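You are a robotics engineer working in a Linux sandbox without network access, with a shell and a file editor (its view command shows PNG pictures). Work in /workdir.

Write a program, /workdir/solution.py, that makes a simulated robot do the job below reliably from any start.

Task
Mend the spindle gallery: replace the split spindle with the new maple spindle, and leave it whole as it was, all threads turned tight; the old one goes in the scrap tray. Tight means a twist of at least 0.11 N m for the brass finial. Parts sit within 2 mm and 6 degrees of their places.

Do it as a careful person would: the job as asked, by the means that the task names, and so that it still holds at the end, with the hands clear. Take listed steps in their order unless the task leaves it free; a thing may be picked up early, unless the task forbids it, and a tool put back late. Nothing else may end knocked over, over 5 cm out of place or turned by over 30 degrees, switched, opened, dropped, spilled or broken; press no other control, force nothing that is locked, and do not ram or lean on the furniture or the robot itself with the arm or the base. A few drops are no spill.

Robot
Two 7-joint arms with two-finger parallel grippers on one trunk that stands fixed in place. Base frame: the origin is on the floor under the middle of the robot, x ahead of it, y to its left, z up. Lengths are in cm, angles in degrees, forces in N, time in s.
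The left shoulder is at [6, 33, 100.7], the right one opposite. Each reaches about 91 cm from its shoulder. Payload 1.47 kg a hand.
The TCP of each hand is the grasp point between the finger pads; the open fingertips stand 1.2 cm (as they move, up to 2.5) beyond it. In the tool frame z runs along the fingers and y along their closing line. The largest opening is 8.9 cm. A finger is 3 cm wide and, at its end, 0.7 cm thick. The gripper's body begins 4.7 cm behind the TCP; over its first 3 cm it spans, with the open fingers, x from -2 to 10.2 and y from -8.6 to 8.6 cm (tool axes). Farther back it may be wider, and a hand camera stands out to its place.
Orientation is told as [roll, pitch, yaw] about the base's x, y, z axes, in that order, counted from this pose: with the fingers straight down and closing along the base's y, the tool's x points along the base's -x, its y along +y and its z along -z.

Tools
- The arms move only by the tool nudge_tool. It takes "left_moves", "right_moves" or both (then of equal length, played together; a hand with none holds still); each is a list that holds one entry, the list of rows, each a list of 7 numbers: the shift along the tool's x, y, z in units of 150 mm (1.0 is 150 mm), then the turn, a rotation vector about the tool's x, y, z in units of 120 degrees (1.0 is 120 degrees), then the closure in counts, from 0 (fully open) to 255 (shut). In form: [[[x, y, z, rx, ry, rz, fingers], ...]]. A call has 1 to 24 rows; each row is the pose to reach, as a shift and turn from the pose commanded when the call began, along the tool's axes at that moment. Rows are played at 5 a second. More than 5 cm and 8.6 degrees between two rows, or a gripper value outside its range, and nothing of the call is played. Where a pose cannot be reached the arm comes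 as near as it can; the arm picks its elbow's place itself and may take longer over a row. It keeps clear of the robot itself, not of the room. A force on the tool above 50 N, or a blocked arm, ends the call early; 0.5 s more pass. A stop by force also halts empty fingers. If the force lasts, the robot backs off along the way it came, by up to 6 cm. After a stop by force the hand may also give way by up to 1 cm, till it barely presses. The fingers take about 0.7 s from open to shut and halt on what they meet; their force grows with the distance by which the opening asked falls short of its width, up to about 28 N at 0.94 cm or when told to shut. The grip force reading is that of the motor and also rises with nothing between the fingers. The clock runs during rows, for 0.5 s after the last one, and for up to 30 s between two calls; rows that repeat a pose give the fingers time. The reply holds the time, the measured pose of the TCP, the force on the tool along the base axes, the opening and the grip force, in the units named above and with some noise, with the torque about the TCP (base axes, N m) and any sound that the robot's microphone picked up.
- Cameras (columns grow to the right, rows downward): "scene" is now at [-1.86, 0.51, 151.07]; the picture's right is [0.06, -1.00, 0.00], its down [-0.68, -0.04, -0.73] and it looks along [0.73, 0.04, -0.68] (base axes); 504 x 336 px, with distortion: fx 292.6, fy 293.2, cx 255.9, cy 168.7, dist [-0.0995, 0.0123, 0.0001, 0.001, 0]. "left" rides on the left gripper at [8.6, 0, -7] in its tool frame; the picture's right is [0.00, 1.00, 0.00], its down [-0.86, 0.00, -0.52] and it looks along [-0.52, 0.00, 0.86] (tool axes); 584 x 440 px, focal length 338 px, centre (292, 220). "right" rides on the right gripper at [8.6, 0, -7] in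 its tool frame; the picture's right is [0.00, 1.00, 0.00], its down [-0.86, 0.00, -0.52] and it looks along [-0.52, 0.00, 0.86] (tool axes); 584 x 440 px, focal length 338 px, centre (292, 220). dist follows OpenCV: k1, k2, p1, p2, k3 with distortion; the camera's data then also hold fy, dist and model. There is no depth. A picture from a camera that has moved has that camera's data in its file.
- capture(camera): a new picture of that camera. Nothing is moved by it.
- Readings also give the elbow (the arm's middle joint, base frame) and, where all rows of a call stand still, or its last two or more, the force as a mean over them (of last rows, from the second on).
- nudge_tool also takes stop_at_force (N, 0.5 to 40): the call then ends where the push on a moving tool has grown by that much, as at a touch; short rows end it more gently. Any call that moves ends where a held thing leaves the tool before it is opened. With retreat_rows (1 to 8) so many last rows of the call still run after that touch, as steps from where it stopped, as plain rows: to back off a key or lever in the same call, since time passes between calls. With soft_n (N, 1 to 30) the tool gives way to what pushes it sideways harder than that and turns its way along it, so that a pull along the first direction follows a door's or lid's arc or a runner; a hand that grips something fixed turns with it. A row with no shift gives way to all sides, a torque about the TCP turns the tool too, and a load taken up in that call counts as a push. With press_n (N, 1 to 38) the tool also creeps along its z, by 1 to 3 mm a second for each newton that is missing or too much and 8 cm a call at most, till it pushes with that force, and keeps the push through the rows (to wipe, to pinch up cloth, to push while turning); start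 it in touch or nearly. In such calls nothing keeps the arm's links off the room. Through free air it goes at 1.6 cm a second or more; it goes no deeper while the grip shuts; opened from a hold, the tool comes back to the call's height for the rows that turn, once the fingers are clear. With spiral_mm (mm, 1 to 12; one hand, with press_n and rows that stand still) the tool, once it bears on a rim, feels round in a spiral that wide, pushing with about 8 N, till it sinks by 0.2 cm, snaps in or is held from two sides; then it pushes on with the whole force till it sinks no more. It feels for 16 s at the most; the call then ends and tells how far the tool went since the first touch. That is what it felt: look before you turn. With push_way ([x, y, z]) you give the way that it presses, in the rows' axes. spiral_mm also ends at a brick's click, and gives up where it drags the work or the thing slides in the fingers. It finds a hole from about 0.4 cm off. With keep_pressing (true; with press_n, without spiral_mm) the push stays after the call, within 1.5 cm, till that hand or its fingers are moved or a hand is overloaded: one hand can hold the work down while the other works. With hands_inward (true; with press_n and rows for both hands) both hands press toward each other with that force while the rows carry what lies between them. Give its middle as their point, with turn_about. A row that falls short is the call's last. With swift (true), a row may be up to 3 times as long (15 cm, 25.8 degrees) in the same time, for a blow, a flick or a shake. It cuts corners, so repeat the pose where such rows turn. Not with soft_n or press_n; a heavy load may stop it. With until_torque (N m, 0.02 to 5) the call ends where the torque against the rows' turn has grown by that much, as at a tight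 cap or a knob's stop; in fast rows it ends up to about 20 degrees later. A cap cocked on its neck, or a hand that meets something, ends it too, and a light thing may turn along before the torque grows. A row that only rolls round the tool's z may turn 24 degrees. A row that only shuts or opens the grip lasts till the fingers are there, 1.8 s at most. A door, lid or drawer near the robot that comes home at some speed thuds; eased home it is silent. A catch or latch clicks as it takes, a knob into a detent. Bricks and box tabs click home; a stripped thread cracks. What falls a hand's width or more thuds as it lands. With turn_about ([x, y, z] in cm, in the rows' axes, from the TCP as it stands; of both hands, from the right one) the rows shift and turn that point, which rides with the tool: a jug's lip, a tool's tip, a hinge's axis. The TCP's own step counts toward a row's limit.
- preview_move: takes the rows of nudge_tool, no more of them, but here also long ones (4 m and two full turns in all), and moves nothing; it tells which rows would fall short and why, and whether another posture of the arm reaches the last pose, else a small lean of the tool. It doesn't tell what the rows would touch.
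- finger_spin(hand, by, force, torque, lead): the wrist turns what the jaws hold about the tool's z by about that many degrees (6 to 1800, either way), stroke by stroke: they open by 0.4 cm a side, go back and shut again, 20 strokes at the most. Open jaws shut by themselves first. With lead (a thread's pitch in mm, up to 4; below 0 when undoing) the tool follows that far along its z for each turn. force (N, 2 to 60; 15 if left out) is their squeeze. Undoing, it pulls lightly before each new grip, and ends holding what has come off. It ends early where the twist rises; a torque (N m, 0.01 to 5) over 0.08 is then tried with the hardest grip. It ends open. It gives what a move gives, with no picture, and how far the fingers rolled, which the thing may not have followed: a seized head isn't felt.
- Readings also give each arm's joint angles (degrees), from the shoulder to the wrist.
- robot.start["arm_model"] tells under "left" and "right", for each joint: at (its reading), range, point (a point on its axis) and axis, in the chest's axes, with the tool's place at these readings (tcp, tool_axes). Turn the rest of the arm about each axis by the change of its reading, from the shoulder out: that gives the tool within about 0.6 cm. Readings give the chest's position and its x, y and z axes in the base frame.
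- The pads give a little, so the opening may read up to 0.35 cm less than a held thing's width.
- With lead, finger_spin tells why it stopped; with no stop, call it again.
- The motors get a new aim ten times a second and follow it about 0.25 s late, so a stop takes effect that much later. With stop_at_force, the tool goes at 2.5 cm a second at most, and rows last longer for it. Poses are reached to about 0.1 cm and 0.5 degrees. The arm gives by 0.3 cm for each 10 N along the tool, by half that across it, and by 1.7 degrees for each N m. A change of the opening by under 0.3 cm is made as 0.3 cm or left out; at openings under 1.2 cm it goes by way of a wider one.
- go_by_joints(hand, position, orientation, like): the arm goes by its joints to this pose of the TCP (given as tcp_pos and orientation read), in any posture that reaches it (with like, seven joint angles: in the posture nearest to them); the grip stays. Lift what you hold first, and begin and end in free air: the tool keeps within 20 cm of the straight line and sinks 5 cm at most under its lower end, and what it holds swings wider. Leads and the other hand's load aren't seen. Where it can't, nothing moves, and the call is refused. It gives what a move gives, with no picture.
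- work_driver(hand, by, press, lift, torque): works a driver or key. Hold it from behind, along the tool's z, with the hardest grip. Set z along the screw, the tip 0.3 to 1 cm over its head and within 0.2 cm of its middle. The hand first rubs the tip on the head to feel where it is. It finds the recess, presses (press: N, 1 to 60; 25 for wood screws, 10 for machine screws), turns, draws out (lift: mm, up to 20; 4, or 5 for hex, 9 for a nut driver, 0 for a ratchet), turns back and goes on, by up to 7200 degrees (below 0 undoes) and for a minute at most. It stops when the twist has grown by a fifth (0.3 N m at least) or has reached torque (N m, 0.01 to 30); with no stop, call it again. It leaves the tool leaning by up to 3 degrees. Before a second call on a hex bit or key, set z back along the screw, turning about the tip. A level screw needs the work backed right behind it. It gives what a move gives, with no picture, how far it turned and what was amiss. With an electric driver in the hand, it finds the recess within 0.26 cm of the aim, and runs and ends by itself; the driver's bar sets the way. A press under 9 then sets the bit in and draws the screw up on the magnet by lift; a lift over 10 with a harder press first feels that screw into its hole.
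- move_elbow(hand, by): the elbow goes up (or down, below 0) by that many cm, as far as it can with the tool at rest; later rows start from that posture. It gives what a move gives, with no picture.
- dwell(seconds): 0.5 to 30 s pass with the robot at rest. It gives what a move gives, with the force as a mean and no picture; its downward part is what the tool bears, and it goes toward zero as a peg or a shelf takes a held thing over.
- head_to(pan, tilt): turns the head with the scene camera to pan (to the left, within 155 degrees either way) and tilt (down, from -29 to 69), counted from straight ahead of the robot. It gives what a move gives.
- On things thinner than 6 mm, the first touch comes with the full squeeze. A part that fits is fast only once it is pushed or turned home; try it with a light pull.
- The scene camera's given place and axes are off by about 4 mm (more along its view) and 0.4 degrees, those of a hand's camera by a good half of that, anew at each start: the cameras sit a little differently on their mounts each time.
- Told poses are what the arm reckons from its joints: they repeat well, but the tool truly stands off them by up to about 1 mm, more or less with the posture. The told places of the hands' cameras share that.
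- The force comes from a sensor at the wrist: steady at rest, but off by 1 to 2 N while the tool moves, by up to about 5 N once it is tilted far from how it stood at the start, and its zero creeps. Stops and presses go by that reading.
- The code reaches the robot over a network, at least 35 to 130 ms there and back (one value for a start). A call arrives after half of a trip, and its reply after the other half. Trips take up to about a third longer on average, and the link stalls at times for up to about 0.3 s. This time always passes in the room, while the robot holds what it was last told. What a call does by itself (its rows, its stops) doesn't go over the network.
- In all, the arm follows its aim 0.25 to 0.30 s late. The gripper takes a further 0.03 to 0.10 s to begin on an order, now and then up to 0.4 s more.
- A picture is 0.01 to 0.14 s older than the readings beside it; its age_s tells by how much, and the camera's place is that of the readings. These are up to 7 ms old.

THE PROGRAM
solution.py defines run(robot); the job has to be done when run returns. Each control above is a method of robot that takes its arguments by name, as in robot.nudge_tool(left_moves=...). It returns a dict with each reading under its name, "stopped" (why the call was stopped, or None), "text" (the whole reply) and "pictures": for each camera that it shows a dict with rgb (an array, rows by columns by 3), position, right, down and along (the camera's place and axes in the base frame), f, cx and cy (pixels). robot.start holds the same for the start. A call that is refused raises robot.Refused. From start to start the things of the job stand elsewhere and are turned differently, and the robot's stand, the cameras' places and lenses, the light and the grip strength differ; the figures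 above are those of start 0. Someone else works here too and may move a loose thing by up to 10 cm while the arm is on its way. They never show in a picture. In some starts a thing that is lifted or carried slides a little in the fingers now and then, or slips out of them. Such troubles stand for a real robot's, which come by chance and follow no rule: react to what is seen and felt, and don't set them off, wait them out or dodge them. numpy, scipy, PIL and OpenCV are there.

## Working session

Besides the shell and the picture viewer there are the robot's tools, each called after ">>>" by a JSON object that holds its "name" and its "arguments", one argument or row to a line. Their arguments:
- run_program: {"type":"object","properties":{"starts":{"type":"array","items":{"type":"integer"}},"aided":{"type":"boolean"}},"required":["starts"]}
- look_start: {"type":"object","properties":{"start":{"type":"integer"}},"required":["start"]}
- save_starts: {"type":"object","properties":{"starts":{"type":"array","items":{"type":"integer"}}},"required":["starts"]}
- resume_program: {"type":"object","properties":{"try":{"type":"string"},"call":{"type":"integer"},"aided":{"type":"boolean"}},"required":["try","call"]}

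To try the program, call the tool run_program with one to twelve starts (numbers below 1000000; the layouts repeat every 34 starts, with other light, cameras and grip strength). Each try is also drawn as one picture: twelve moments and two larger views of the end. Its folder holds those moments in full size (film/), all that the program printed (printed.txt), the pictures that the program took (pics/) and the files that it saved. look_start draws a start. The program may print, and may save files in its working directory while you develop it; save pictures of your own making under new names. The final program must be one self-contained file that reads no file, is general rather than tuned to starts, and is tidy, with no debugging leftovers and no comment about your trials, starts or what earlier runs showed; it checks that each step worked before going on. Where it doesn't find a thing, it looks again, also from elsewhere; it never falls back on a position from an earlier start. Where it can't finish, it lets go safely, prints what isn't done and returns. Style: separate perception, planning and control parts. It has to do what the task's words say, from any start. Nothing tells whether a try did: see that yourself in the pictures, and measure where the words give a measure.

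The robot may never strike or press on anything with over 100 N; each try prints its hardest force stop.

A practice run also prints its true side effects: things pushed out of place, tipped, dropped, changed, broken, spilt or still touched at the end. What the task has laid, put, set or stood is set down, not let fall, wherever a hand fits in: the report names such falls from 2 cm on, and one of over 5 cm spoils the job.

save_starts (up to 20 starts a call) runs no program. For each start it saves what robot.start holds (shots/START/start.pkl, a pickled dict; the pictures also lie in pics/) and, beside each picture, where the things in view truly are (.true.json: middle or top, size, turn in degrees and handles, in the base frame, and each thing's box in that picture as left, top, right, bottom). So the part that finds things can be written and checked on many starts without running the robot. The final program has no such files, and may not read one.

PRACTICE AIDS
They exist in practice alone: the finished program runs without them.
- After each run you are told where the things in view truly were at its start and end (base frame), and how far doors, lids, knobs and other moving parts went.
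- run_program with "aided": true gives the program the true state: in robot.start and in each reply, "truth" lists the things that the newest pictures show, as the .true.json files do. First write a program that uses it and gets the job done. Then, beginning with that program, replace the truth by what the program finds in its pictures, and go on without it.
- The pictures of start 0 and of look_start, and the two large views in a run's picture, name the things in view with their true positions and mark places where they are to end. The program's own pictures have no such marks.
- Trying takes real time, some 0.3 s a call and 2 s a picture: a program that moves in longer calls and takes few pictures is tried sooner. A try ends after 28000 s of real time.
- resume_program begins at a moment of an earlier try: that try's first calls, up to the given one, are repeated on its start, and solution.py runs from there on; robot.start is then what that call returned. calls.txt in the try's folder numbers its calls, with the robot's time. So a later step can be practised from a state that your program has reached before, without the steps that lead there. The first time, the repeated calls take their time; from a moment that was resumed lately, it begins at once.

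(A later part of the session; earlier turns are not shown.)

```bash
cd /workdir; cat src/geometry.py src/shapes.py src/parts.py src/world.py
```

```text
"""Mend the spindle gallery: swap the split spindle for the new one and screw the rail down again.

Lengths are in cm, angles in degrees, forces in N and torques in N m, all in the base frame.
"""
from functools import cached_property, lru_cache
from itertools import islice, product
from typing import NamedTuple

import cv2
import numpy as np
from scipy.spatial.transform import Rotation


class Trouble(Exception):
    """The job cannot go on."""


class Mishap(Exception):
    """A step went wrong in a way that a new look and a new try may mend."""


class Blocked(Mishap):
    """The hand cannot get to where it was meant to go."""


# --------------------------------------------------------------------------------------
# Geometry
# --------------------------------------------------------------------------------------

UP = np.array([0.0, 0.0, 1.0])
FINGERS_DOWN = np.diag([-1.0, 1.0, -1.0])


def rotation(vector):
    """The turn about `vector` by its length in degrees."""
    return cv2.Rodrigues(np.radians(np.asarray(vector, float)))[0]


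def turn(axis, degrees):
    return rotation(np.eye(3)["xyz".index(axis)] * degrees)


def wrap(degrees, period=360.0):
    return (degrees + period / 2) % period - period / 2


def bearing(vector):
    return float(np.degrees(np.arctan2(vector[1], vector[0])))


def unit(vector):
    return vector / np.maximum(np.linalg.norm(vector, axis=-1, keepdims=True), 1e-9)


class Pose:
    """A tool pose: fingers down, leaned about their closing line, then turned about the vertical."""

    def __init__(self, p, yaw, lean=0.0):
        self.p, self.yaw, self.lean = np.array(p, float), float(yaw), float(lean)
        self.R = turn("z", yaw) @ turn("y", lean) @ FINGERS_DOWN

    @classmethod
    def placing(cls, local, point, yaw, lean):
        """The pose that brings `local`, a point in the tool's axes, to `point`."""
        return cls(point - cls(point, yaw, lean).R @ local, yaw, lean)

    def shifted(self, shift):
        return Pose(self.p + shift, self.yaw, self.lean)

    def raised(self, by):
        return self.shifted(UP * by)

    def at_height(self, z):
        return self.raised(z - self.p[2])

    def toward(self, other, part):
        return Pose(self.p + part * (other.p - self.p), self.yaw + part * (other.yaw - self.yaw),
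                    self.lean + part * (other.lean - self.lean))

    def swung(self, centre, angle):
        """This pose turned about the vertical through `centre`."""
        return Pose(centre + turn("z", angle) @ (self.p - centre), self.yaw + angle, self.lean)

    def steps(self, goal, length, angle):
        """Poses on the straight way to `goal`, at most `length` and `angle` apart."""
        count = max(np.linalg.norm(goal.p - self.p) / length,
                    np.hypot(goal.yaw - self.yaw, goal.lean - self.lean) / angle, 1)
        return [self.toward(goal, part) for part in np.linspace(0, 1, int(np.ceil(count)) + 1)[1:]]


class Solid:
    """A solid about the z axis: turned to `profile` (height, radius), or square-cut with `half` sides."""

    def __init__(self, profile, at=(0, 0), half=None):
        self.heights, self.radii = np.array(profile, float).T
        self.at, self.half = np.array([*at, 0.0]), half
        if half is None:
            angles = np.linspace(0, 2 * np.pi, 28, endpoint=False)
            ring = np.c_[np.cos(angles), np.sin(angles)]
        else:
            ring = np.array([[1, 1], [-1, 1], [-1, -1], [1, -1]]) * half
        self.rings = np.array([[(*(r * corner), z) for corner in ring] for z, r in profile]) + self.at
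        self.low, self.high = self.rings.min(axis=(0, 1)), self.rings.max(axis=(0, 1))

    @cached_property
    def edges(self):
        """Short pieces of all edges: middle, direction and the normals of the two faces that meet."""
        ends = self.rings[[0, -1]] * [0, 0, 1] + self.at
        grid = np.concatenate([ends[:1], self.rings, ends[1:]])
        beside = np.roll(grid, -1, axis=1)
        faces = unit(np.cross(beside[1:] - grid[:-1], grid[1:] - beside[:-1]))
        rims = np.stack([grid[1:-1], beside[1:-1], faces[:-1], faces[1:]], axis=2)
        ribs = np.stack([grid[1:-2], grid[2:-1], faces[1:-1], np.roll(faces, 1, axis=1)[1:-1]], axis=2)
        pieces = []
        for start, end, one, other in [*rims.reshape(-1, 4, 3), *ribs.reshape(-1, 4, 3)]:
            count = int(np.ceil(np.linalg.norm(end - start) / (0.2 if self.half is None else 0.4)))
            pieces += [(start + (end - start) * (k + 0.5) / count, (end - start) / count, one, other)
                       for k in range(count)]
        return np.array(pieces)

    @cached_property
    def cloud(self):
        """Points on the surface, a few millimetres apart."""
        points = np.concatenate([self.rings.reshape(-1, 3), self.edges[:, 0]])
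        return points[np.unique((points / 0.45).round(), axis=0, return_index=True)[1]]

    def holds(self, points, margin):
        result = np.all((points > self.low - margin) & (points < self.high + margin), axis=-1)
        if self.half is None:
            x, y, z = (points[result] - self.at).T
            result[result] = np.hypot(x, y) < np.interp(z, self.heights, self.radii) + margin
        return result


def block(length, width, bottom, top, at=(0, 0)):
    return Solid([(bottom, 1), (top, 1)], at, (length / 2, width / 2))


def disc(radius, height, at=(0, 0)):
    return Solid([(height - 0.005, radius), (height + 0.005, radius)], at)


class Body:
    """Solids that are fixed to each other, at a place `p` with axes `R`."""

    def __init__(self, solids, p=(0, 0, 0), R=np.eye(3)):
        self.solids, self.p, self.R = solids, np.array(p, float), R

    def at(self, p, R=None):
        return Body(self.solids, p, self.R if R is None else R)

    def within(self, frame):
        """This body in the axes of `frame`."""
        return self.at((self.p - frame.p) @ frame.R, frame.R.T @ self.R)

    def riding(self, frame):
        """This body, given in the axes of `frame`, in those that `frame` is given in."""
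        return self.at(frame.p + frame.R @ self.p, frame.R @ self.R)

    def point(self, local):
        return np.asarray(local, float) @ self.R.T + self.p

    def local(self, points):
        return (points - self.p) @ self.R

    def cloud(self):
        return self.point(np.concatenate([solid.cloud for solid in self.solids]))

    def holds(self, points, margin=0.0):
        local = self.local(points)
        return np.any([solid.holds(local, margin) for solid in self.solids], axis=0)

    def outline(self, eye):
        """The pieces of edge that may show from `eye`: middles, directions and outward normals."""
        middle, along, one, other = np.concatenate([s.edges for s in self.solids]).transpose(1, 0, 2)
        sight = self.local(eye) - middle
        first, second = (one * sight).sum(1) > 0, (other * sight).sum(1) > 0
        shows = (first != second) | (first & second & ((one * other).sum(1) < 0.5))
        return self.point(middle[shows]), along[shows] @ self.R.T, unit(one + other)[shows] @ self.R.T


# --------------------------------------------------------------------------------------
# The shapes of the parts and of the hands
# --------------------------------------------------------------------------------------

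def both_ends(profile):
    return [(-z, r) for z, r in profile[:0:-1]] + profile


# The gallery's axes: x along it, y toward the robot, z up from the bench.
BENCH_HEIGHT = 80.0
STUDS, SOCKETS = (-12.8, 12.8), (-8.5, -4.25, 0.0, 4.25, 8.5)
BASE_TOP, STUD_TOP, TRAY_FLOOR = 2.6, 11.9, 0.4
SPINDLE_SEAT, RAIL_SEAT, FINIAL_SEAT, SPARE_SEAT = 6.1, 10.3, 12.6, 5.1
FINIAL_FOOT, FINIAL_BORE, THREAD, PITCH = 1.6, 0.3, 0.6, 0.1

POST = [(2.6, 1.2), (3.2, 1.2), (3.8, 0.7), (6.1, 1.1), (8.4, 0.7), (9.0, 1.2), (9.6, 1.2)]
STUD = [(9.6, 0.3), (STUD_TOP - 0.1, 0.3), (STUD_TOP, 0.22)]
BASE = Body([block(30, 7, 0.6, BASE_TOP)] + [Solid(profile, (x, 0)) for profile in (POST, STUD) for x in STUDS])
PLINTH = Body([block(33, 10, 0, 1.25)])
HOLDER = Body([block(5, 5, 0, 1.3)])
TRAY = Body([block(14.6, 8.6, 0, TRAY_FLOOR)] + [block(14.6, 0.3, 0, 2.4, (0, y)) for y in (-4.2, 4.2)]
            + [block(0.3, 8.6, 0, 2.4, (x, 0)) for x in (-7.2, 7.2)])
RAIL = Body([block(29.2, 2.6, -0.7, 0.7)] + [disc(0.42, z, (x, 0)) for x in STUDS for z in (-0.7, 0.7)])
SPINDLE = Body([Solid(both_ends([(0, 0.6), (0.5, 0.62), (2.2, 0.4), (2.46, 0.55), (2.68, 0.45), (2.92, 0.65),
                                 (3.5, 0.65), (3.51, 0.37), (4.15, 0.37), (4.4, 0.22)]))])
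FINIAL = Body([Solid([(-FINIAL_FOOT, 0.95), (-1.33, 0.95), (-1.17, 0.67), (-0.9, 0.67), (-0.56, 1.11),
                      (0.52, 1.11), (0.8, 0.92), (1.0, 0.56), (1.07, 0.33), (1.55, 0.38), (1.87, 0.02)])])

TIP, PAD_HALF, PADS = 2.52, 1.5, np.array([0, 0, 1.3])
LENS, SIGHT = np.array([8.6, 0, -7]), np.array([-0.52, 0, 0.86])
HOUSING = [block(6.2, 10.6, -16, -4.7), block(11, 11, -30, -16), block(3.8, 2.8, -9.9, -6.3, (8.8, 0)),
           block(4, 1.2, -13, -8, (5, 0)), block(3.6, 4, -11.5, -7.4, (-4.7, 0))]


@lru_cache
def fingers(width):
    """The two fingers with their links at an opening, in the tool's axes."""
    tip = np.interp(width, [3.2, 4.3, 6.5, 8.9], [TIP, 2.42, 2.0, 1.25])
    spread = np.interp(width, [0, 4.3, 8.9], [5.2, 6.9, 8.6]) - width / 2
    pieces = [(3, 0, 0.7, 1.1, 0), (3, 0, 1.35, 4, 1.1), (2.6, 0, 1.8, 7.5, 4), (1.5, 1.8, 3.3, 8, 4.7),
              (1.5, 3.3, spread, 9, 5.7)]
    return Body([block(wide, outer - inner, tip - back, tip - front, (0, side * (width + inner + outer) / 2))
                 for side in (-1, 1) for wide, inner, outer, back, front in pieces])


def hand_shape(width):
    return Body(fingers(round(width, 1)).solids + HOUSING)


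class Kind(NamedTuple):
    """What a sort of part is like."""
    shape: Body
    axis: int       # the index of its long axis
    sink: float     # how deep it goes into or over its seat
    pulls: tuple    # the stretches by which it comes off there, each with the force that it may take
    rests: tuple    # the axes with which it can lie or stand on the bench,
    slopes: tuple   # and the slopes at which it may lean on something
    lean: float     # the lean of the tool that it is best taken with
    neck: float     # how far over its middle it is taken when it stands,
    depth: float    # and how far the fingers then reach below that
    spots: tuple    # how far from its middle it can be taken when it lies, the best first

    @property
    def length(self):
        """From its middle to its farthest end."""
        return np.abs(self.shape.cloud()).max()


LYING = turn("y", 90)
NUDGES = ((0.12, 0), (-0.12, 0), (0, 0.2), (0, -0.2))
RAILS = Kind(RAIL, axis=0, sink=2.3, pulls=((1.2, 3), (1.2, 3)), rests=(np.eye(3), turn("x", 90)), slopes=(2, 5, 9),
             lean=25, neck=0, depth=0, spots=(2.6, 0, -2.6, 5.5, -5.5))
FINIALS = Kind(FINIAL, axis=2, sink=THREAD + FINIAL_BORE, pulls=((FINIAL_BORE, 3), (0.7, 1.6)),
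               rests=(np.eye(3), LYING, turn("y", 126)), slopes=(), lean=0, neck=0, depth=1.3, spots=(0,))
SPINDLES = Kind(SPINDLE, axis=2, sink=0.9, pulls=((1.0, 3),), rests=(LYING, np.eye(3)), slopes=(8, 16, 26, 38),
                lean=0, neck=2.6, depth=2.5, spots=(3.2, -3.2, 0))


class Part:
    """A part of the job, which is "seated", "loose", "held" or "lost".

    `seat` is its place in the gallery and `parking` where it is best set down, both in the gallery's
    axes. `body` is where it was last seen.
    """

    def __init__(self, name, kind, seat, parking=(0, 12)):
        self.name, self.kind, self.tone, self.parking = name, kind, golden, parking
        self.seat, self.body, self.state, self.tight = kind.shape.at(seat), None, "seated", False


class World:
    """Where the things of the job are."""

    def __init__(self, base):
        self.rail = Part("rail", RAILS, (0, 0, RAIL_SEAT), (46, 12))
        self.finials = [Part("right finial", FINIALS, (STUDS[0], 0, FINIAL_SEAT), (-17, 12)),
                        Part("left finial", FINIALS, (STUDS[1], 0, FINIAL_SEAT), (33, 2))]
        self.spindles = [Part("maple spindle", SPINDLES, (x, 0, SPINDLE_SEAT)) for x in SOCKETS]
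        self.parts = [self.rail, *self.finials, *self.spindles]
        self.base = self.plinth = self.holder = self.tray = self.split = self.spare = self.chart = None
        self.move_base(base)

    @property
    def bench(self):
        return self.base.p[2]

    def move_base(self, base):
        self.base, self.plinth = base, PLINTH.riding(base)
        for part in self.seated():
            part.body = part.seat.riding(base)

    def add_spare(self, body, split):
        """Note the new spindle, which stands as `body` in its holder and is to take the seat of `split`."""
        self.split, split.name, split.tone = split, "split spindle", dark_brown
        self.spare = self.spindles[self.spindles.index(split)] = Part("new spindle", SPINDLES, split.seat.p)
        self.spare.body, self.spare.state = body, "loose"
        self.parts.append(self.spare)
        self.holder = HOLDER.at(body.p - UP * SPARE_SEAT, self.base.R)

    def seat(self, part):
        part.body, part.state = part.seat.riding(self.base), "seated"

    def clutter(self, body):
        """The share of the bench under `body` that was not seen to be bare."""
        cells = (body.cloud() - self.chart.grid[0, 0])[:, None, 1::-1] / self.chart.step
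        return 1 - float(sample(self.chart.level(self.bench), cells).mean())

    def seated(self):
        return [part for part in self.parts if part.state == "seated"]

    def gallery(self):
        return [self.base, *(part.body for part in self.seated())]

    def bodies(self, *without):
        """Everything that is known to stand somewhere."""
        parts = [part.body for part in self.parts if part.state in ("seated", "loose")]
        return [body for body in (self.base, self.plinth, self.holder, self.tray, *parts)
                if body and all(body is not other for other in without)]


def standing(body, kind):
    return abs(body.R[2, kind.axis]) > 0.75


def resting(shape, R, floor):
    """`shape` with the axes `R`, standing on `floor` over the origin."""
    body = shape.at(np.zeros(3), R)
    return body.at(UP * (floor - body.cloud()[:, 2].min()))


def mark_of(result):
    return result[1]


def pixels_for(views, body, length):
    return length * views[0].focal[0] / min(np.linalg.norm(view.eye - body.p) for view in views)


def find_gallery(views, middle, half, yaws):
    """The base of the assembled gallery within `half` of `middle`, or None."""
    poses = [World(BASE.at(UP * BENCH_HEIGHT, turn("z", yaw))).gallery() for yaw in yaws]
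    heights = BENCH_HEIGHT + np.array([BASE_TOP - 0.1, SPINDLE_SEAT, RAIL_SEAT, FINIAL_SEAT])
    score, base = Map(views, golden, middle, half, 0.5).search(poses, heights, 1.5, 1)[0]
    guess = World(base)
    base, found = fit(views, guess.gallery(), (1, 1, 0, 0, 0, 3), [guess.plinth], pixels_for(views, base, 0.7))
    return base if score > 0.2 and found > 0.5 else None


def calibrate(views, world, camera):
    """Correct the camera's mount and the gallery's place by views of it from several sides."""
    def fit_from(place):
        guess, camera.mount[:] = World(base.at(np.r_[place[:2], world.bench])), 0
        fitted = fit(views, guess.gallery(), (0.5, 0.5, 0.12, 0, 0, 1), [guess.plinth], 12, mount=camera.mount)
        return *fitted, camera.mount.copy()

    base = fit(views, world.gallery(), (1, 1, 0, 0, 0, 1), [world.plinth], 22)[0]
    for aside in (0.8, 0.3):
        places = base.point([(0, 0, 0), (aside, 0, 0), (-aside, 0, 0), (0, aside, 0), (0, -aside, 0)])
        base, found, camera.mount[:] = max(map(fit_from, places), key=mark_of)
    if found < 0.6:
        camera.mount[:] = 0
        return False
    camera.base = base
    world.move_base(base)
    return True


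def find_tray(views, world):
    known, slab = world.bodies(world.tray), Body([block(14, 8, 0, 2)])
    poses = [[slab.at(UP * world.bench, turn("z", yaw))] for yaw in range(0, 180, 6)]
    chart = Map(views, steel_blue, world.base.p, (36, 52), 0.5, known)
    score, place = chart.search(poses, [world.bench + 1.2], 1.5, 1)[0]
    guesses = [TRAY.at((x, y, 0)).riding(place) for x, y in product((-0.7, 0, 0.7), repeat=2)]
    tray, found = max((fit(views, [guess], (1, 1, 0, 0, 0, 4), known, pixels_for(views, place, 0.5))
                       for guess in guesses), key=mark_of)
    return tray if score > 0.35 and found > 0.3 else None


def find_spare(views, world):
    """The maple spindle that stands upright beside the gallery, or None."""
    known, upright = world.bodies(), SPINDLE.at(UP * (world.bench + SPARE_SEAT))
    chart = Map(views, golden, world.base.p, (30, 45), 0.25, known)
    for _, body in chart.search([[upright]], world.bench + np.array([2.0, 3.5, 5, 6.5, 8.2]), 0.8, 3):
        body, found = fit(views, [body], (0.5, 0.5, 0, 0, 0, 0), known)
        if found > 0.45 and share(views, body, golden, known) > 0.6:
            return body
    return None


def find_split(views, world):
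    """The one dark spindle in the row, or None."""
    glows = [share(views, part.body, glow, world.bodies(part.body)) for part in world.spindles]
    darkest, second, *_ = np.argsort(glows)
    return world.spindles[darkest] if glows[darkest] < glows[second] - 0.35 else None


def take_stock(views, world):
    """Note the tray, the new spindle, the split one and where the bench is bare. False if one does not show."""
    world.tray = find_tray(views, world)
    spare, split = find_spare(views, world), find_split(views, world)
    if not (world.tray and spare and split):
        return False
    world.add_spare(spare, split)
    world.chart = Map(views, bare, world.base.p, (36, 70), 0.5, world.bodies())
    return True


def see_base(view, world, load=()):
    """Follow the gallery's base, which has some play in its plinth."""
    world.move_base(view.camera.base)
    group = [world.base, *(part.body for part in world.seated() if part.kind is SPINDLES)]
    base, found = fit([view], group, (0.3, 0.3, 0, 0, 0, 0.5), [*world.bodies(*group), *load], 7)
    if found > 0.4 and np.linalg.norm(base.p - world.base.p) < 0.5:
        world.move_base(base)


def holes_show(views, rail, places, others=()):
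    """Whether the rail's top shows holes at `places` along it; None where none of them is in view."""
    spots = rail.point([(x + aside, 0, 0.7) for aside in (0, -1.1, 1.1) for x in places])
    depths = []
    for view in views:
        if unit(view.eye - rail.p) @ rail.R[:, 2] > 0.25:
            shown = view.sees(spots + 0.05 * rail.R[:, 2], [rail, *others]).reshape(3, -1).all(axis=0)
            hole, *beside = sample(glow(view), view.project(spots).reshape(3, -1, 2))
            depths += list((np.minimum(*beside) - hole)[shown])
    return bool(np.median(depths) > 0.3) if depths else None


def right_way_up(views, rail):
    """`rail`, turned over if the sockets for the spindles show that to be how it lies."""
    over = rail.at(rail.p, rail.R @ turn("x", 180))
    return over if holes_show(views, rail, SOCKETS) or holes_show(views, over, SOCKETS) is False else rail


def in_sight(views, world, part):
    """Whether enough of a part can show in one of `views` to judge by."""
    return any(view.sees(part.body.cloud(), world.bodies(part.body)).mean() > 0.3 for view in views)


def match_part(views, world, part, body, slack, bias=1.0):
    """Fit `part` where `body` stands, within about `slack`. Gives the body and a mark from 0 to 1.

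    It is taken to be higher, lower or tipped only if that fits better by `bias`.
    """
    known = world.bodies(part.body)
    reach = np.clip(pixels_for(views, body, slack), 3, 14)
    swing = np.degrees(slack / part.kind.length) + 1
    body, found = fit(views, [body], (slack, slack, 0.03, 0, 0, swing), known, reach)
    free, better = fit(views, [body], (slack, slack, 0.5, 5, 5, swing), known, reach)
    if better > found + bias and free.cloud()[:, 2].min() > world.bench - 0.25:
        body, found = free, better
    if part.kind is RAILS and holes_show(views, body, STUDS, known) is False:
        found /= 3
    return body, found * min(1.0, share(views, body, part.tone, known) / 0.6)


def leaning(body, kind, slope):
    """A lying `body` with one end raised, so that it has `slope`."""
    axis = body.R[:, kind.axis]
    raised = resting(kind.shape, rotation(np.cross(axis, UP) * slope) @ body.R, body.cloud()[:, 2].min())
    return raised.at(raised.p + body.p * [1, 1, 0])


def seek_part(views, world, part, radius):
    """Search within `radius` of a part's last place, and the seats that it may have fallen into.

    Gives the best match and its mark.
    """
    kind = part.kind
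    half = max(radius, kind.length + radius / 2) + 4
    chart = Map(views, part.tone, part.body.p, (half, half), 0.25, world.bodies(world.tray))
    seat = part.seat.riding(world.base)
    guesses, propped = [seat.at(seat.p + UP * kind.sink * k) for k in (0, 0.5, 1)], []
    if kind is SPINDLES:
        guesses.append(SPINDLE.at(world.holder.p + UP * SPARE_SEAT))
    for R in kind.rests:
        lowest = resting(kind.shape, R, world.bench)
        upright, height = standing(lowest, kind), lowest.p[2] - world.bench
        yaws = [0] if upright else range(0, 360, 15) if kind is FINIALS else range(0, 180, 3 if kind is RAILS else 12)
        poses = [[lowest.at(lowest.p, turn("z", yaw) @ R)] for yaw in yaws]
        for score, body in chart.search(poses, world.bench + height * np.array([0.5, 1, 1.4]), 0.9, 4):
            if (np.abs(world.tray.local(body.p)[:2]) < [7, 4]).all():
                body = body.at(body.p + UP * TRAY_FLOOR)
            if score > 0.15:
                step = 30 if kind is FINIALS and not upright else 360
                guesses += [body.at(body.p, turn("z", yaw) @ body.R) for yaw in range(0, 360, step)]
                if not upright:
                    propped += [leaning(body, kind, way * slope) for slope in kind.slopes for way in (1, -1)]

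    def best_of(bodies, bias):
        for keep in (5, 1):
            matches = [match_part(views, world, part, body, 0.5, bias) for body in bodies]
            matches = sorted(((body, mark * (1 - chart.spill(body))) for body, mark in matches), key=mark_of)
            bodies = [body for body, _ in matches[-keep:]]
        return matches[-1]

    body, mark = best_of(guesses, 0.2)
    if propped:
        other, better = best_of(propped, 0)
        if better > mark + 0.05:
            body, mark = other, better
    return right_way_up(views, body) if kind is RAILS else body, mark


def tilted(hold, angle, slide=0.0):
    """`hold`, turned between the pads by `angle` and shifted by `slide`."""
    R = turn("y", angle)
    return hold.at(PADS + R @ (hold.p - PADS) + slide, R @ hold.R)


def see_hold(view, world, part, tool, holds):
    """How `part` lies in the fingers, in the tool's axes, or None. `holds` are the ways in which it lay before."""
    known, hold = world.bodies(), holds[-1]
    freedom = (0.3, 0.15, 0.5, 0, 3, 0.5 if part.kind is RAILS else 0)

    def match(guess, reach):
        return fit([view], [guess.riding(tool)], freedom, known, reach, tool.R)

    best, most = max((match(guess, 6) for guess in holds), key=mark_of)
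    if most < 0.7:
        best, most = max(((best, most), *(match(hold.at(hold.p + (x, 0, z)), 4) for x, z in NUDGES)), key=mark_of)
    if most < 0.65:
        tilts = (0,) if part.kind is FINIALS else (0, -10, 10, -22, 22, -35, 35)
        least = max(most + 0.15, 0.6)
        for way, slide, tilt in product((0, -30, 30, -60), (0.4, 0.8, 1.2, 1.7, 2.3), tilts):
            slid, found = match(tilted(hold, tilt, turn("y", way) @ UP * slide), 7)
            if found - abs(tilt) / 400 > least:
                best, most, least = slid, found, found - abs(tilt) / 400
    return best.within(tool) if most > 0.45 else None
```

```bash
cd /workdir; cat src/control.py; cat src/log.py src/inject.py src/loop.py src/hem.py
```

```text
# --------------------------------------------------------------------------------------
# Control
# --------------------------------------------------------------------------------------

SHUT, WIDEST, MAX_ROWS = 255, 8.6, 24
HOME_JOINTS = [-18.0, 15.0, 0.0, 100.0, 0.0, 65.0, 0.0]


class Hand:
    """One arm with its gripper. `pose` is the pose that it was last sent to."""

    def __init__(self, robot, side):
        self.robot, self.side, self.reply, self.closure = robot, side, robot.start, 0
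        self.take_measured_pose()

    def read(self, name):
        return np.array(self.reply[f"{self.side}_{name}"], float)

    @property
    def width(self):
        return float(self.read("width"))

    @property
    def tool(self):
        """The fingers as they are measured to stand."""
        R = Rotation.from_euler("xyz", self.read("orientation"), degrees=True).as_matrix() @ FINGERS_DOWN
        return fingers(round(self.width, 1)).at(self.read("tcp_pos"), R)

    @property
    def flipped(self):
        """Whether the wrist has turned over into the posture in which it reaches less."""
        roll, bend = self.read("joint angles")[4:6]
        return abs(roll) > 90 and bend < 0

    def take_measured_pose(self):
        tool = self.origin = self.tool
        middle = free_yaw(self.side, tool.p)
        self.pose = Pose(tool.p, middle + wrap(bearing(tool.R[:, 1]) - 90 - middle),
                         np.degrees(np.arctan2(tool.R[2, 0], -tool.R[2, 2])))

    def moves(self, poses):
        """`poses` as the rows of a call."""
        rows, before = [], np.zeros(3)
        for pose in poses:
            angles = Rotation.from_matrix(self.origin.R.T @ pose.R).as_rotvec(degrees=True)
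            before = min(angles, angles - 360 * unit(angles), key=lambda way: np.linalg.norm(way - before))
            rows.append([*((pose.p - self.origin.p) @ self.origin.R / 15).tolist(), *(before / 120).tolist(),
                         self.closure])
        return {f"{self.side}_moves": [rows]}

    def can_follow(self, way):
        poses = [pose for one, other in zip([self.pose, *way], way) for pose in one.steps(other, 15, 30)]
        poses = poses[::-1][::len(poses) // MAX_ROWS + 1][::-1]
        return "fall short" not in self.robot.preview_move(**self.moves(poses))["text"]

    def play(self, poses, **options):
        """Go through `poses`, one a row. False where the twist that `until_torque` asks for ends it."""
        for first in range(0, len(poses), MAX_ROWS):
            rows = poses[first:first + MAX_ROWS]
            self.reply = self.robot.nudge_tool(**self.moves(rows), **options)
            self.pose = self.origin = rows[-1]
            if self.reply["stopped"]:
                self.take_measured_pose()
                if "until_torque" in options and "torque" in self.reply["stopped"]:
                    return False
                raise Mishap(self.reply["stopped"].split(";")[0])
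        return True

    def line(self, goal, step=3.0, **options):
        """Go straight to `goal`, gently at both ends, and check that the tool has come there."""
        poses = self.pose.steps(goal, step, 7.5)
        if len(poses) > 2:
            poses = [self.pose.toward(poses[0], 0.4), *poses[:-1], poses[-2].toward(goal, 0.7), goal]
        self.play(poses, **options)
        if np.linalg.norm(self.tool.p - goal.p) > 0.7 or np.abs(self.tool.R - goal.R).max() > 0.06:
            self.take_measured_pose()
            raise Mishap("the arm fell short")

    def settle(self, goal, **options):
        """Go to `goal` in free air, and take out what the arm reads itself to be off."""
        self.line(goal, **options)
        for _ in range(4):
            tool = self.tool
            if (np.abs(tool.p - goal.p) < [0.055, 0.055, 0.1]).all() and np.abs(tool.R - goal.R).max() < 0.005:
                break
            self.origin = tool
            self.play([goal])

    def unfold(self, goal):
        """Go to `goal` by the joints, into the posture with the elbow up."""
        angles = Rotation.from_matrix(goal.R @ FINGERS_DOWN).as_euler("xyz", degrees=True)
        self.reply = self.robot.go_by_joints(hand=self.side, position=goal.p.tolist(),
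                                             orientation=angles.tolist(), like=HOME_JOINTS)
        self.wrench()
        self.take_measured_pose()

    def start_over(self):
        """Rise, come as near to home as this posture lets the arm, and take the usual posture there."""
        goal = home(self.side)
        for pose in (within_reach(self.side, self.pose.at_height(goal.p[2])), goal):
            self.play(self.pose.steps(pose, 3, 7.5))
        self.unfold(goal)

    def open(self, width):
        closure = int(np.clip(round((WIDEST - width) * 30.4), 0, SHUT))
        if closure != self.closure:
            self.closure = closure
            self.play([self.pose])

    def shut(self):
        self.closure = SHUT
        self.play([self.pose])

    def wrench(self):
        """The force and the torque on the tool at rest, in one row."""
        self.reply = self.robot.dwell(seconds=0.5)
        return np.r_[self.read("mean force"), self.read("wrist_torque")]

    def creep(self, by, limit, zero, step=0.1):
        """Step up or down. False where the force against that grows beyond `limit`."""
        for pose in self.pose.steps(self.pose.raised(by), step, 1):
            self.play([pose])
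            against = -np.sign(by)
            if against * (self.read("ft_force")[2] - zero[2]) > limit and against * (self.wrench() - zero)[2] > limit:
                return False
        return True

    def feel_down(self, by, limit):
        """Step down, giving way to what pushes sideways, till the load is borne or caught at one end."""
        zero, start, borne = self.wrench(), self.pose, 0
        force, torque = np.zeros((2, 3))
        while self.pose.p[2] > start.p[2] - by and borne < 4:
            step, twist = np.zeros(3), 0.0
            if np.hypot(*force[:2]) > 0.6 and np.hypot(*(self.pose.p - start.p)[:2]) < 0.3:
                step = 0.05 * unit(force * [1, 1, 0])
            if abs(torque[2]) > 0.15 and abs(self.pose.yaw - start.yaw) < 1.5:
                twist = np.copysign(0.3, torque[2])
            if force[2] > limit or abs(torque @ self.pose.R[:, 1]) > 0.15:
                borne += 1
                if not step.any() and not twist:
                    break
            else:
                step[2] = -0.1
            self.play([self.pose.shifted(step).swung(self.pose.p, twist)])
            force, torque = np.split(self.wrench() - zero, 2)


class Arms:
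    """Both hands with the cameras. One hand is at work at a time; `hold` is how its `load` lies in it."""

    def __init__(self, robot):
        self.robot = robot
        self.hands = {side: Hand(robot, side) for side in SHOULDERS}
        self.cameras = {name: Camera() for name in ("scene", *SHOULDERS)}
        self.hand = self.hands["left"]
        self.world = self.load = self.hold = self.first_hold = None

    def use(self, side):
        if side != self.hand.side:
            self.travel(home(self.hand.side))
            self.hand = self.hands[side]
            self.world.move_base(self.cameras[side].base or self.world.base)
        return self.hand

    def way_to(self, goal):
        """The lowest free way to `goal` that the arm can follow, or None."""
        hand = self.hand
        ways = routes(self.world, hand.side, hand.pose, goal, hand.width, self.hold)
        return next(filter(hand.can_follow, ways), None)

    def travel(self, goal):
        """Bring the hand and its load to `goal`; the last descent stops at a touch."""
        hand = self.hand
        way = self.way_to(goal) if self.load or not hand.flipped else None
        if not way and not self.load:
            hand.start_over()
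            way = self.way_to(goal)
        if not way:
            raise Blocked("no free way for the hand")
        for pose in way:
            if np.linalg.norm(pose.p - hand.pose.p) > 0.01 or not np.allclose(pose.R, hand.pose.R, atol=0.001):
                low = pose.p[2] < min(hand.pose.p[2] - 1, self.world.bench + FINIAL_SEAT)
                hand.line(pose, 2.0 if self.load else 3.0, **({"stop_at_force": 6} if low else {}))

    def look(self):
        side = self.hand.side
        return View(self.robot.capture(camera=side)["pictures"][side], self.cameras[side], self.hand.tool)

    def look_at(self, spot, side=None):
        """A view of `spot` from above, by the hand at work unless that is empty and too far away."""
        side = side or self.hand.side
        if not self.load and np.linalg.norm((spot - SHOULDERS[side])[:2]) > 80:
            side = nearest_first(spot)[0]
        self.use(side)
        self.travel(lookout(side, spot))
        if not self.load:
            self.hand.open(WIDEST)
        return self.look()

    def look_from_head(self, direction=None):
        if direction:
            self.robot.head_to(pan=direction[0], tilt=direction[1])
        return View(self.robot.capture(camera="scene")["pictures"]["scene"], self.cameras["scene"])

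    def holding(self):
        return self.load is not None and self.hand.width > 0.3

    def take_over(self, part, hold):
        self.load, self.hold, self.first_hold, part.state = part, hold, hold, "held"

    def pinch(self, part, hold):
        """Shut the fingers on `part` and check them by their opening."""
        self.hand.shut()
        self.take_over(part, hold)
        if not -0.45 < self.hand.width - thickness(hold) < 0.3:
            self.let_go(max(self.hand.width, thickness(hold)) + 1.0, "lost")
            raise Mishap(f"the fingers did not close on the {part.name}")

    def check_hold(self):
        """See how the load lies in the fingers now, from higher up if it does not show. Gives the view."""
        hand = self.hand
        for rise in (0, 3, 3):
            if rise:
                hand.line(within_reach(hand.side, hand.pose.raised(rise)), 1.5)
            view = self.look()
            if not self.holding():
                raise Mishap(f"the {self.load.name} is not in the fingers")
            seen = see_hold(view, self.world, self.load, hand.tool, [self.first_hold, self.hold])
            if seen:
                self.hold = pinched(seen.riding(hand.pose), self.load.kind, hand.pose).at(seen.p)
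                break
        return view

    def draw_off(self, zero):
        """Pull the load lightly up from where it sits. Where it holds fast, set it back and give False."""
        hand, start = self.hand, self.hand.pose
        if all(hand.creep(by, limit, zero, by / 4) for by, limit in self.load.kind.pulls):
            return True
        hand.line(start)
        return False

    def lower(self):
        """Lower the hand till the load or the fingers touch down."""
        hand = self.hand
        if hand.creep(self.world.bench - 0.6 - hand.tool.cloud()[:, 2].min(), 1.5, hand.wrench(), 0.15):
            raise Mishap("nothing bears it there")

    def let_go(self, opening, state):
        """Open the fingers and take the hand up from the part."""
        hand, part = self.hand, self.load
        part.body, part.state = self.hold.riding(hand.tool), state
        self.load = self.hold = None
        hand.open(opening)
        hand.line(within_reach(hand.side, hand.pose.raised(rise_over(part.body, hand.pose))), 1.5)

    def recover(self):
        """After a mishap, bring the hand into free air. What it cannot lift freely, it lets go."""
        hand = self.hand
        zero = hand.wrench()
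        if self.holding() and self.draw_off(zero):
            return
        if self.load:
            return self.let_go(hand.width + 1.0, "lost")
        if hand.closure == SHUT:
            hand.open(hand.width + 1.0)
        if hand.pose.p[2] < self.world.bench + FINIAL_SEAT + 7:
            hand.line(within_reach(hand.side, hand.pose.raised(5)), stop_at_force=10)


# ---- development only ----
import pickle, sys, time, traceback
np.set_printoptions(precision=2, suppress=True, linewidth=200)
LOG, TRACE, STATE = [], open('trace.txt', 'w'), {'t': 0, 'n': 0, 'truth': []}
def tr(*a): print('%4d %4.0f' % (STATE['n'], STATE['t']), *a, file=TRACE); TRACE.flush()
class Spy:
    def __init__(s, r): s.r, s.start, s.Refused = r, r.start, r.Refused
    def __getattr__(s, name):
        f = getattr(s.r, name)
        def call(**kw):
            r = f(**kw); STATE['n'] += 1; STATE['t'] = r.get('time_s', STATE['t'])
            STATE['live'] = r.get('truth', [])
            for sd in ('left', 'right'):
                q = r.get(sd + '_joint angles')
                if q is not None:
                    st = (abs(q[4]) > 90, q[5] < 0)
                    if st != STATE.get(sd, (False, False)): tr('WRIST', sd, q)
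                    STATE[sd] = st
            if name == 'go_by_joints' and STATE['n'] > 8: tr('UNFOLD', r['stopped'])
            if name == 'capture': STATE['truth'] = r.get('truth', [])
            for l in r['text'].split('\n'):
                if 'sound' in l or 'heard' in l or 'thud' in l or 'crack' in l: tr('SOUND', l)
            if r.get('stopped'): tr('STOP', r['stopped'][:90])
            if name == 'preview_move' and 'short' in r['text']: tr('PREVIEW', r['text'][:150])
            return r
        return call
NAMES = {'rail': 'gallery rail', 'left finial': 'brass finial', 'right finial': 'brass finial', 'new spindle': 'new maple spindle'}
def err(part, body):
    if body is None: return None
    c = [t for t in STATE['truth'] if t['name'] == NAMES.get(part.name, part.name) and 'centre' in t]
    if not c: return 'at %s' % body.p
    p = body.p + (0.12 * body.R[:, 2] if part.kind is FINIALS else 0)
    t = min(c, key=lambda t: np.linalg.norm(p - t['centre']))
    return 'err %s tilt %.0f/%s' % (p - t['centre'], np.degrees(np.arccos(np.clip(body.R[2, 2], -1, 1))), t['tilt'])
def ps(p): return '%s y%.0f l%.1f' % (p.p, p.yaw, p.lean)
def wrapf(owner, name, after=None, before=None):
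    f = owner[name] if isinstance(owner, dict) else getattr(owner, name)
    def g(*a, **k):
        if before: before(*a, **k)
        r = f(*a, **k)
        if after: after(r, *a, **k)
        return r
    owner.__setitem__(name, g) if isinstance(owner, dict) else setattr(owner, name, g)
def pr(b): return None if b is None else (b.p, b.R)
def keep(view, job, *a, **k):
    w = job.world; pic = dict(view.picture); pic['rgb'] = cv2.imencode('.png', pic['rgb'])[1]
    tag = '/'.join(f.name for f in traceback.extract_stack()[-7:-2] if f.name not in ('g', 'call', '<lambda>', '<listcomp>', 'run', 'real_run'))
    cam = 'scene' if 'dist' in pic and np.any(pic['dist']) else job.hand.side
    LOG.append(dict(tag=tag, n=STATE['n'], cam=cam, pic=pic, truth=STATE['truth'], tool=pr(job.hand.tool), width=job.hand.width, hold=pr(job.hold), load=job.load and job.load.name,
        mount=job.cameras[cam].mount.copy(), cast=job.cameras[cam].cast,
        world=w and dict(base=pr(w.base), tray=pr(w.tray), holder=pr(w.holder), parts=[(p.name, p.state, pr(p.body), p.seat.p) for p in w.parts])))
    tr('  pic', len(LOG) - 1, tag)
G_ = globals()
wrapf(Arms, 'look', keep); wrapf(Arms, 'look_from_head', keep)
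wrapf(G_, 'match_part', lambda r, v, w, part, b, s, bias=0: tr('  match', part.name, 'mark %.2f moved' % r[1], r[0].p - b.p, err(part, r[0])) if sys._getframe(2).f_code.co_name == 'sight' else None)
wrapf(G_, 'see_hold', lambda r, v, w, part, tool, hs: tr('  hold', part.name, r and (r.p - hs[-1].p), err(part, (r or hs[-1]).riding(tool))))
wrapf(G_, 'seek_part', lambda r, v, w, part, rad: tr('  seek', part.name, rad, 'mark %.2f' % r[1], w.base.local(r[0].p), err(part, r[0])))
wrapf(G_, 'calibrate', lambda r, v, w, c: tr('  cal', r, c.mount, w.base.p, '%.2f' % bearing(w.base.R[:, 0])))
wrapf(G_, 'see_base', lambda r, v, w, l=(): l and tr('  seat', w.base.p, '%.2f' % bearing(w.base.R[:, 0])))
def fin(r, s, t, a, h):
    c = [x for x in STATE.get('live', []) if x['name'] == 'brass finial']
    if c: STATE.setdefault('fin', []).append('%.2f/%.2f/%.1f' % (s.hand.pose.p[2], s.hand.tool.p[2], min(c, key=lambda x: np.linalg.norm(x['centre'] - t.centre))['centre'][2]))
wrapf(Job, 'regrip', fin)
wrapf(Job, 'unscrew', lambda r, s, f: tr('  unscrewed', *STATE.pop('fin', [])[::-1][:30:3][::-1]))
wrapf(G_, 'plan_grasp', lambda r, w, goal, *a: tr('grasp', goal.part.name, type(goal).__name__, r and (r.side, ps(r.pose), round(r.opening, 1))))
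wrapf(G_, 'plan_drag', lambda r, w, part: tr('DRAG', part.name, w.base.local(part.body.p), r and (r[0], ps(r[1]), r[2].p - r[1].p)))
wrapf(Job, 'bring', before=lambda s, part, goal: tr('BRING', part.name, goal.__name__, part.state))
wrapf(Job, 'set_down', before=lambda s, goal, t, g: tr('set_down', t.p, ps(g.pose)))
wrapf(Job, 'insert', before=lambda s, goal, t, g: tr('insert', t.p, ps(g.pose)))
wrapf(Job, 'thread_takes', lambda r, s, z: tr('  thread takes', r))
wrapf(Job, 'note', before=lambda s, part, m: tr('MISHAP', part.name, m, ps(s.hand.pose), s.hand.width))
wrapf(Arms, 'let_go', before=lambda s, o, st: tr('  let go', s.hold.riding(s.hand.tool).p, st))
_feel = Hand.feel_down
def feel(s, by, limit):
    z0, p0, rows, w = s.wrench(), s.pose, [], s.wrench
    def wr():
        r = w(); rows.append(np.r_[s.pose.p - p0.p, s.pose.yaw - p0.yaw, r - z0]); return r
    s.wrench = wr
    try: _feel(s, by, limit)
    finally: del s.wrench
    for r in rows:
        if np.abs(r[4:7]).max() > 0.8 or np.abs(r[7:]).max() > 0.08 or r is rows[-1]: tr('     ', r)
Hand.feel_down = feel
_draw = Arms.draw_off
def draw_off(s, zero):
    h = s.hand; rows, p = [], h.play
    def play(*a, **k):
        r = p(*a, **k); rows.append(h.read('ft_force')[2] - zero[2]); return r
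    h.play = play
    try: r = _draw(s, zero)
    finally: del h.play
    tr('  draw', s.load.name, sys._getframe(1).f_code.co_name, r, np.array(rows).round(1)); return r
Arms.draw_off = draw_off
real_run = run
def run(robot):
    t = time.process_time()
    try: real_run(Spy(robot))
    finally:
        tr('cpu %.0f' % (time.process_time() - t)); pickle.dump(LOG, open('log.pkl', 'wb'))

# ---- development only: drops at random moments of a carry ----
INJ = dict(left=None, load=None, count=0, job=None, rng=None)
CHANCE, MOST, ONLY = 0.6, 3, ('split spindle', 'new spindle')
_play, _init = Hand.play, Arms.__init__
def init(s, robot):
    _init(s, robot); INJ['job'] = s
    INJ['rng'] = np.random.default_rng(int(robot.start['pictures']['scene']['rgb'].astype(int).sum()))
Arms.__init__ = init
def play(s, poses, **o):
    job, rng = INJ['job'], INJ['rng']
    if job.load is not INJ['load']:
        INJ['load'], INJ['left'] = job.load, None
        if job.load and INJ['count'] < MOST and (ONLY is None or job.load.name in ONLY) and rng.random() < CHANCE: INJ['left'] = rng.uniform(1.5, 48)
    if job.load and INJ['left'] is not None and s.closure == SHUT:
        prev = s.pose
        for k, p in enumerate(poses):
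            INJ['left'] -= np.linalg.norm(p.p - prev.p); prev = p
            if INJ['left'] < 0:
                INJ['left'] = None; INJ['count'] += 1
                k0 = max(k - 2, 0); m = s.moves(poses[k0:k + 1]) if False else None
                if k0: _play(s, poses[:k0], **o)
                rows = poses[k0:k + 2]; m = s.moves(rows); wide = int((WIDEST - s.width - 0.8) * 30.4)
                for r in m[s.side + '_moves'][0][k - k0:]: r[6] = wide
                s.reply = s.robot.nudge_tool(**m); s.take_measured_pose()
                try: _play(s, [s.pose] * 2)
                except Mishap: pass
                tr('DROP', job.load.name, job.world.base.local(job.hold.riding(s.tool).p))
                raise Mishap('dropped')
    return _play(s, poses, **o)
Hand.play = play

# ---- development only: repeated drops over the gallery ----
CHANCE = 0
WHICH = ['finial', 'rail', 'spindle']
def cycle(s):
    w, rng = s.world, INJ['rng']; which = WHICH[int(rng.integers(len(WHICH)))]; print('cycle', which)
    for f in w.finials: s.bring(f, parking)
    if which != 'finial': s.bring(w.rail, parking)
    if which == 'spindle': s.scrap(); s.bring(w.spare, Seat)
    for k in range(7):
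        part = {'finial': w.finials[k % 2], 'rail': w.rail, 'spindle': w.spare}[which]; goal = Seat(w, part)
        try:
            s.take(part, choose_grasp(w, [goal], s.hand.side, [], 0.1)); s.check_hold()
            target, grasp = goal.placement(Room(w), s.hand.side, s.hold)
            s.hover(target, grasp, goal.sink + HEADROOM); s.hand.play([s.hand.pose])
            INJ['left'] = rng.uniform(0.5, 8); tr('BRING trial', k)
            s.travel(in_front(w, s.hand.pose))
        except Mishap: s.back_off()
        s.bring(part, Seat if which == 'spindle' else parking); tr('RECOVERED')
Job.steps = lambda s: [('survey', s.survey), ('cycle', lambda: cycle(s))]
Job.note = lambda s, part, m: tr('MISHAP', part.name, m, ps(s.hand.pose), s.hand.width)
_find = Job.find
def find2(s, part):
    try: _find(s, part)
    finally:
        c = [t for t in STATE['truth'] if t['name'] == NAMES.get(part.name, part.name) and 'centre' in t]
        tr('TRUE', *[(s.world.base.local(np.array(t['centre'])).round(1), t['tilt'], t['yaw']) for t in c])
Job.find = find2

# ---- development only: push parts against the plinth, then recover ----
def shove(s, part, x, R, y_end):
    w = s.world
    s.bring(part, lambda w, p: Bench(w, p, R, (x, 12)))
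    if part.state == 'lost': s.find(part)
    b = w.base.local(part.body.p); half = np.ptp(w.base.local(part.body.cloud())[:, 1]) / 2
    hand = s.use('left'); hand.shut()
    a = Pose(w.base.point((b[0], b[1] + half + 1.6, 0.25 + TIP)), 270)
    s.travel(a.raised(4)); part.state = 'lost'; hand.line(a, stop_at_force=5)
    try: hand.line(Pose(w.base.point((b[0], 5.03 + 2 * half + 0.7, 0.25 + TIP)), 270), 0.4)
    except Mishap as m: tr('shove', m)
    hand.line(hand.pose.shifted(w.base.R[:, 1] * 2.5)); hand.line(hand.pose.raised(5))
    part.body = part.body.at(w.base.point((b[0], 6.5, b[2])))
def cycle(s):
    w = s.world; rng = np.random.default_rng()
    for f in w.finials: s.bring(f, parking)
    def trial(part, R, goal):
        tr('BRING trial', part.name)
        try:
            shove(s, part, rng.uniform(-8, 8) if part.kind is not RAILS else rng.uniform(-1, 4), R, 0); s.bring(part, goal); tr('RECOVERED')
        except (Trouble, Mishap) as t: tr('MISHAP FAILED', t); s.back_off()
    s.bring(w.rail, parking)
    trial(w.finials[1], [LYING, turn('z', 180) @ LYING], parking)
    trial(w.split, [turn('z', y) @ turn('y', k) for y in (0, 180) for k in (90, 62, 118)], Tray)
    trial(w.spare, [turn('z', y) @ turn('y', k) for y in (0, 180) for k in (90, 62, 118)], Seat)
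Job.steps = lambda s: [('survey', s.survey), ('cycle', lambda: cycle(s))]
Job.note = lambda s, part, m: tr('MISHAP', part.name, m, ps(s.hand.pose), s.hand.width)
_find = Job.find
def find2(s, part):
    try: _find(s, part)
    finally:
        c = [t for t in STATE['truth'] if t['name'] == NAMES.get(part.name, part.name) and 'centre' in t]
        tr('TRUE', *[(s.world.base.local(np.array(t['centre'])).round(1), t['tilt'], t['yaw']) for t in c])
Job.find = find2
```

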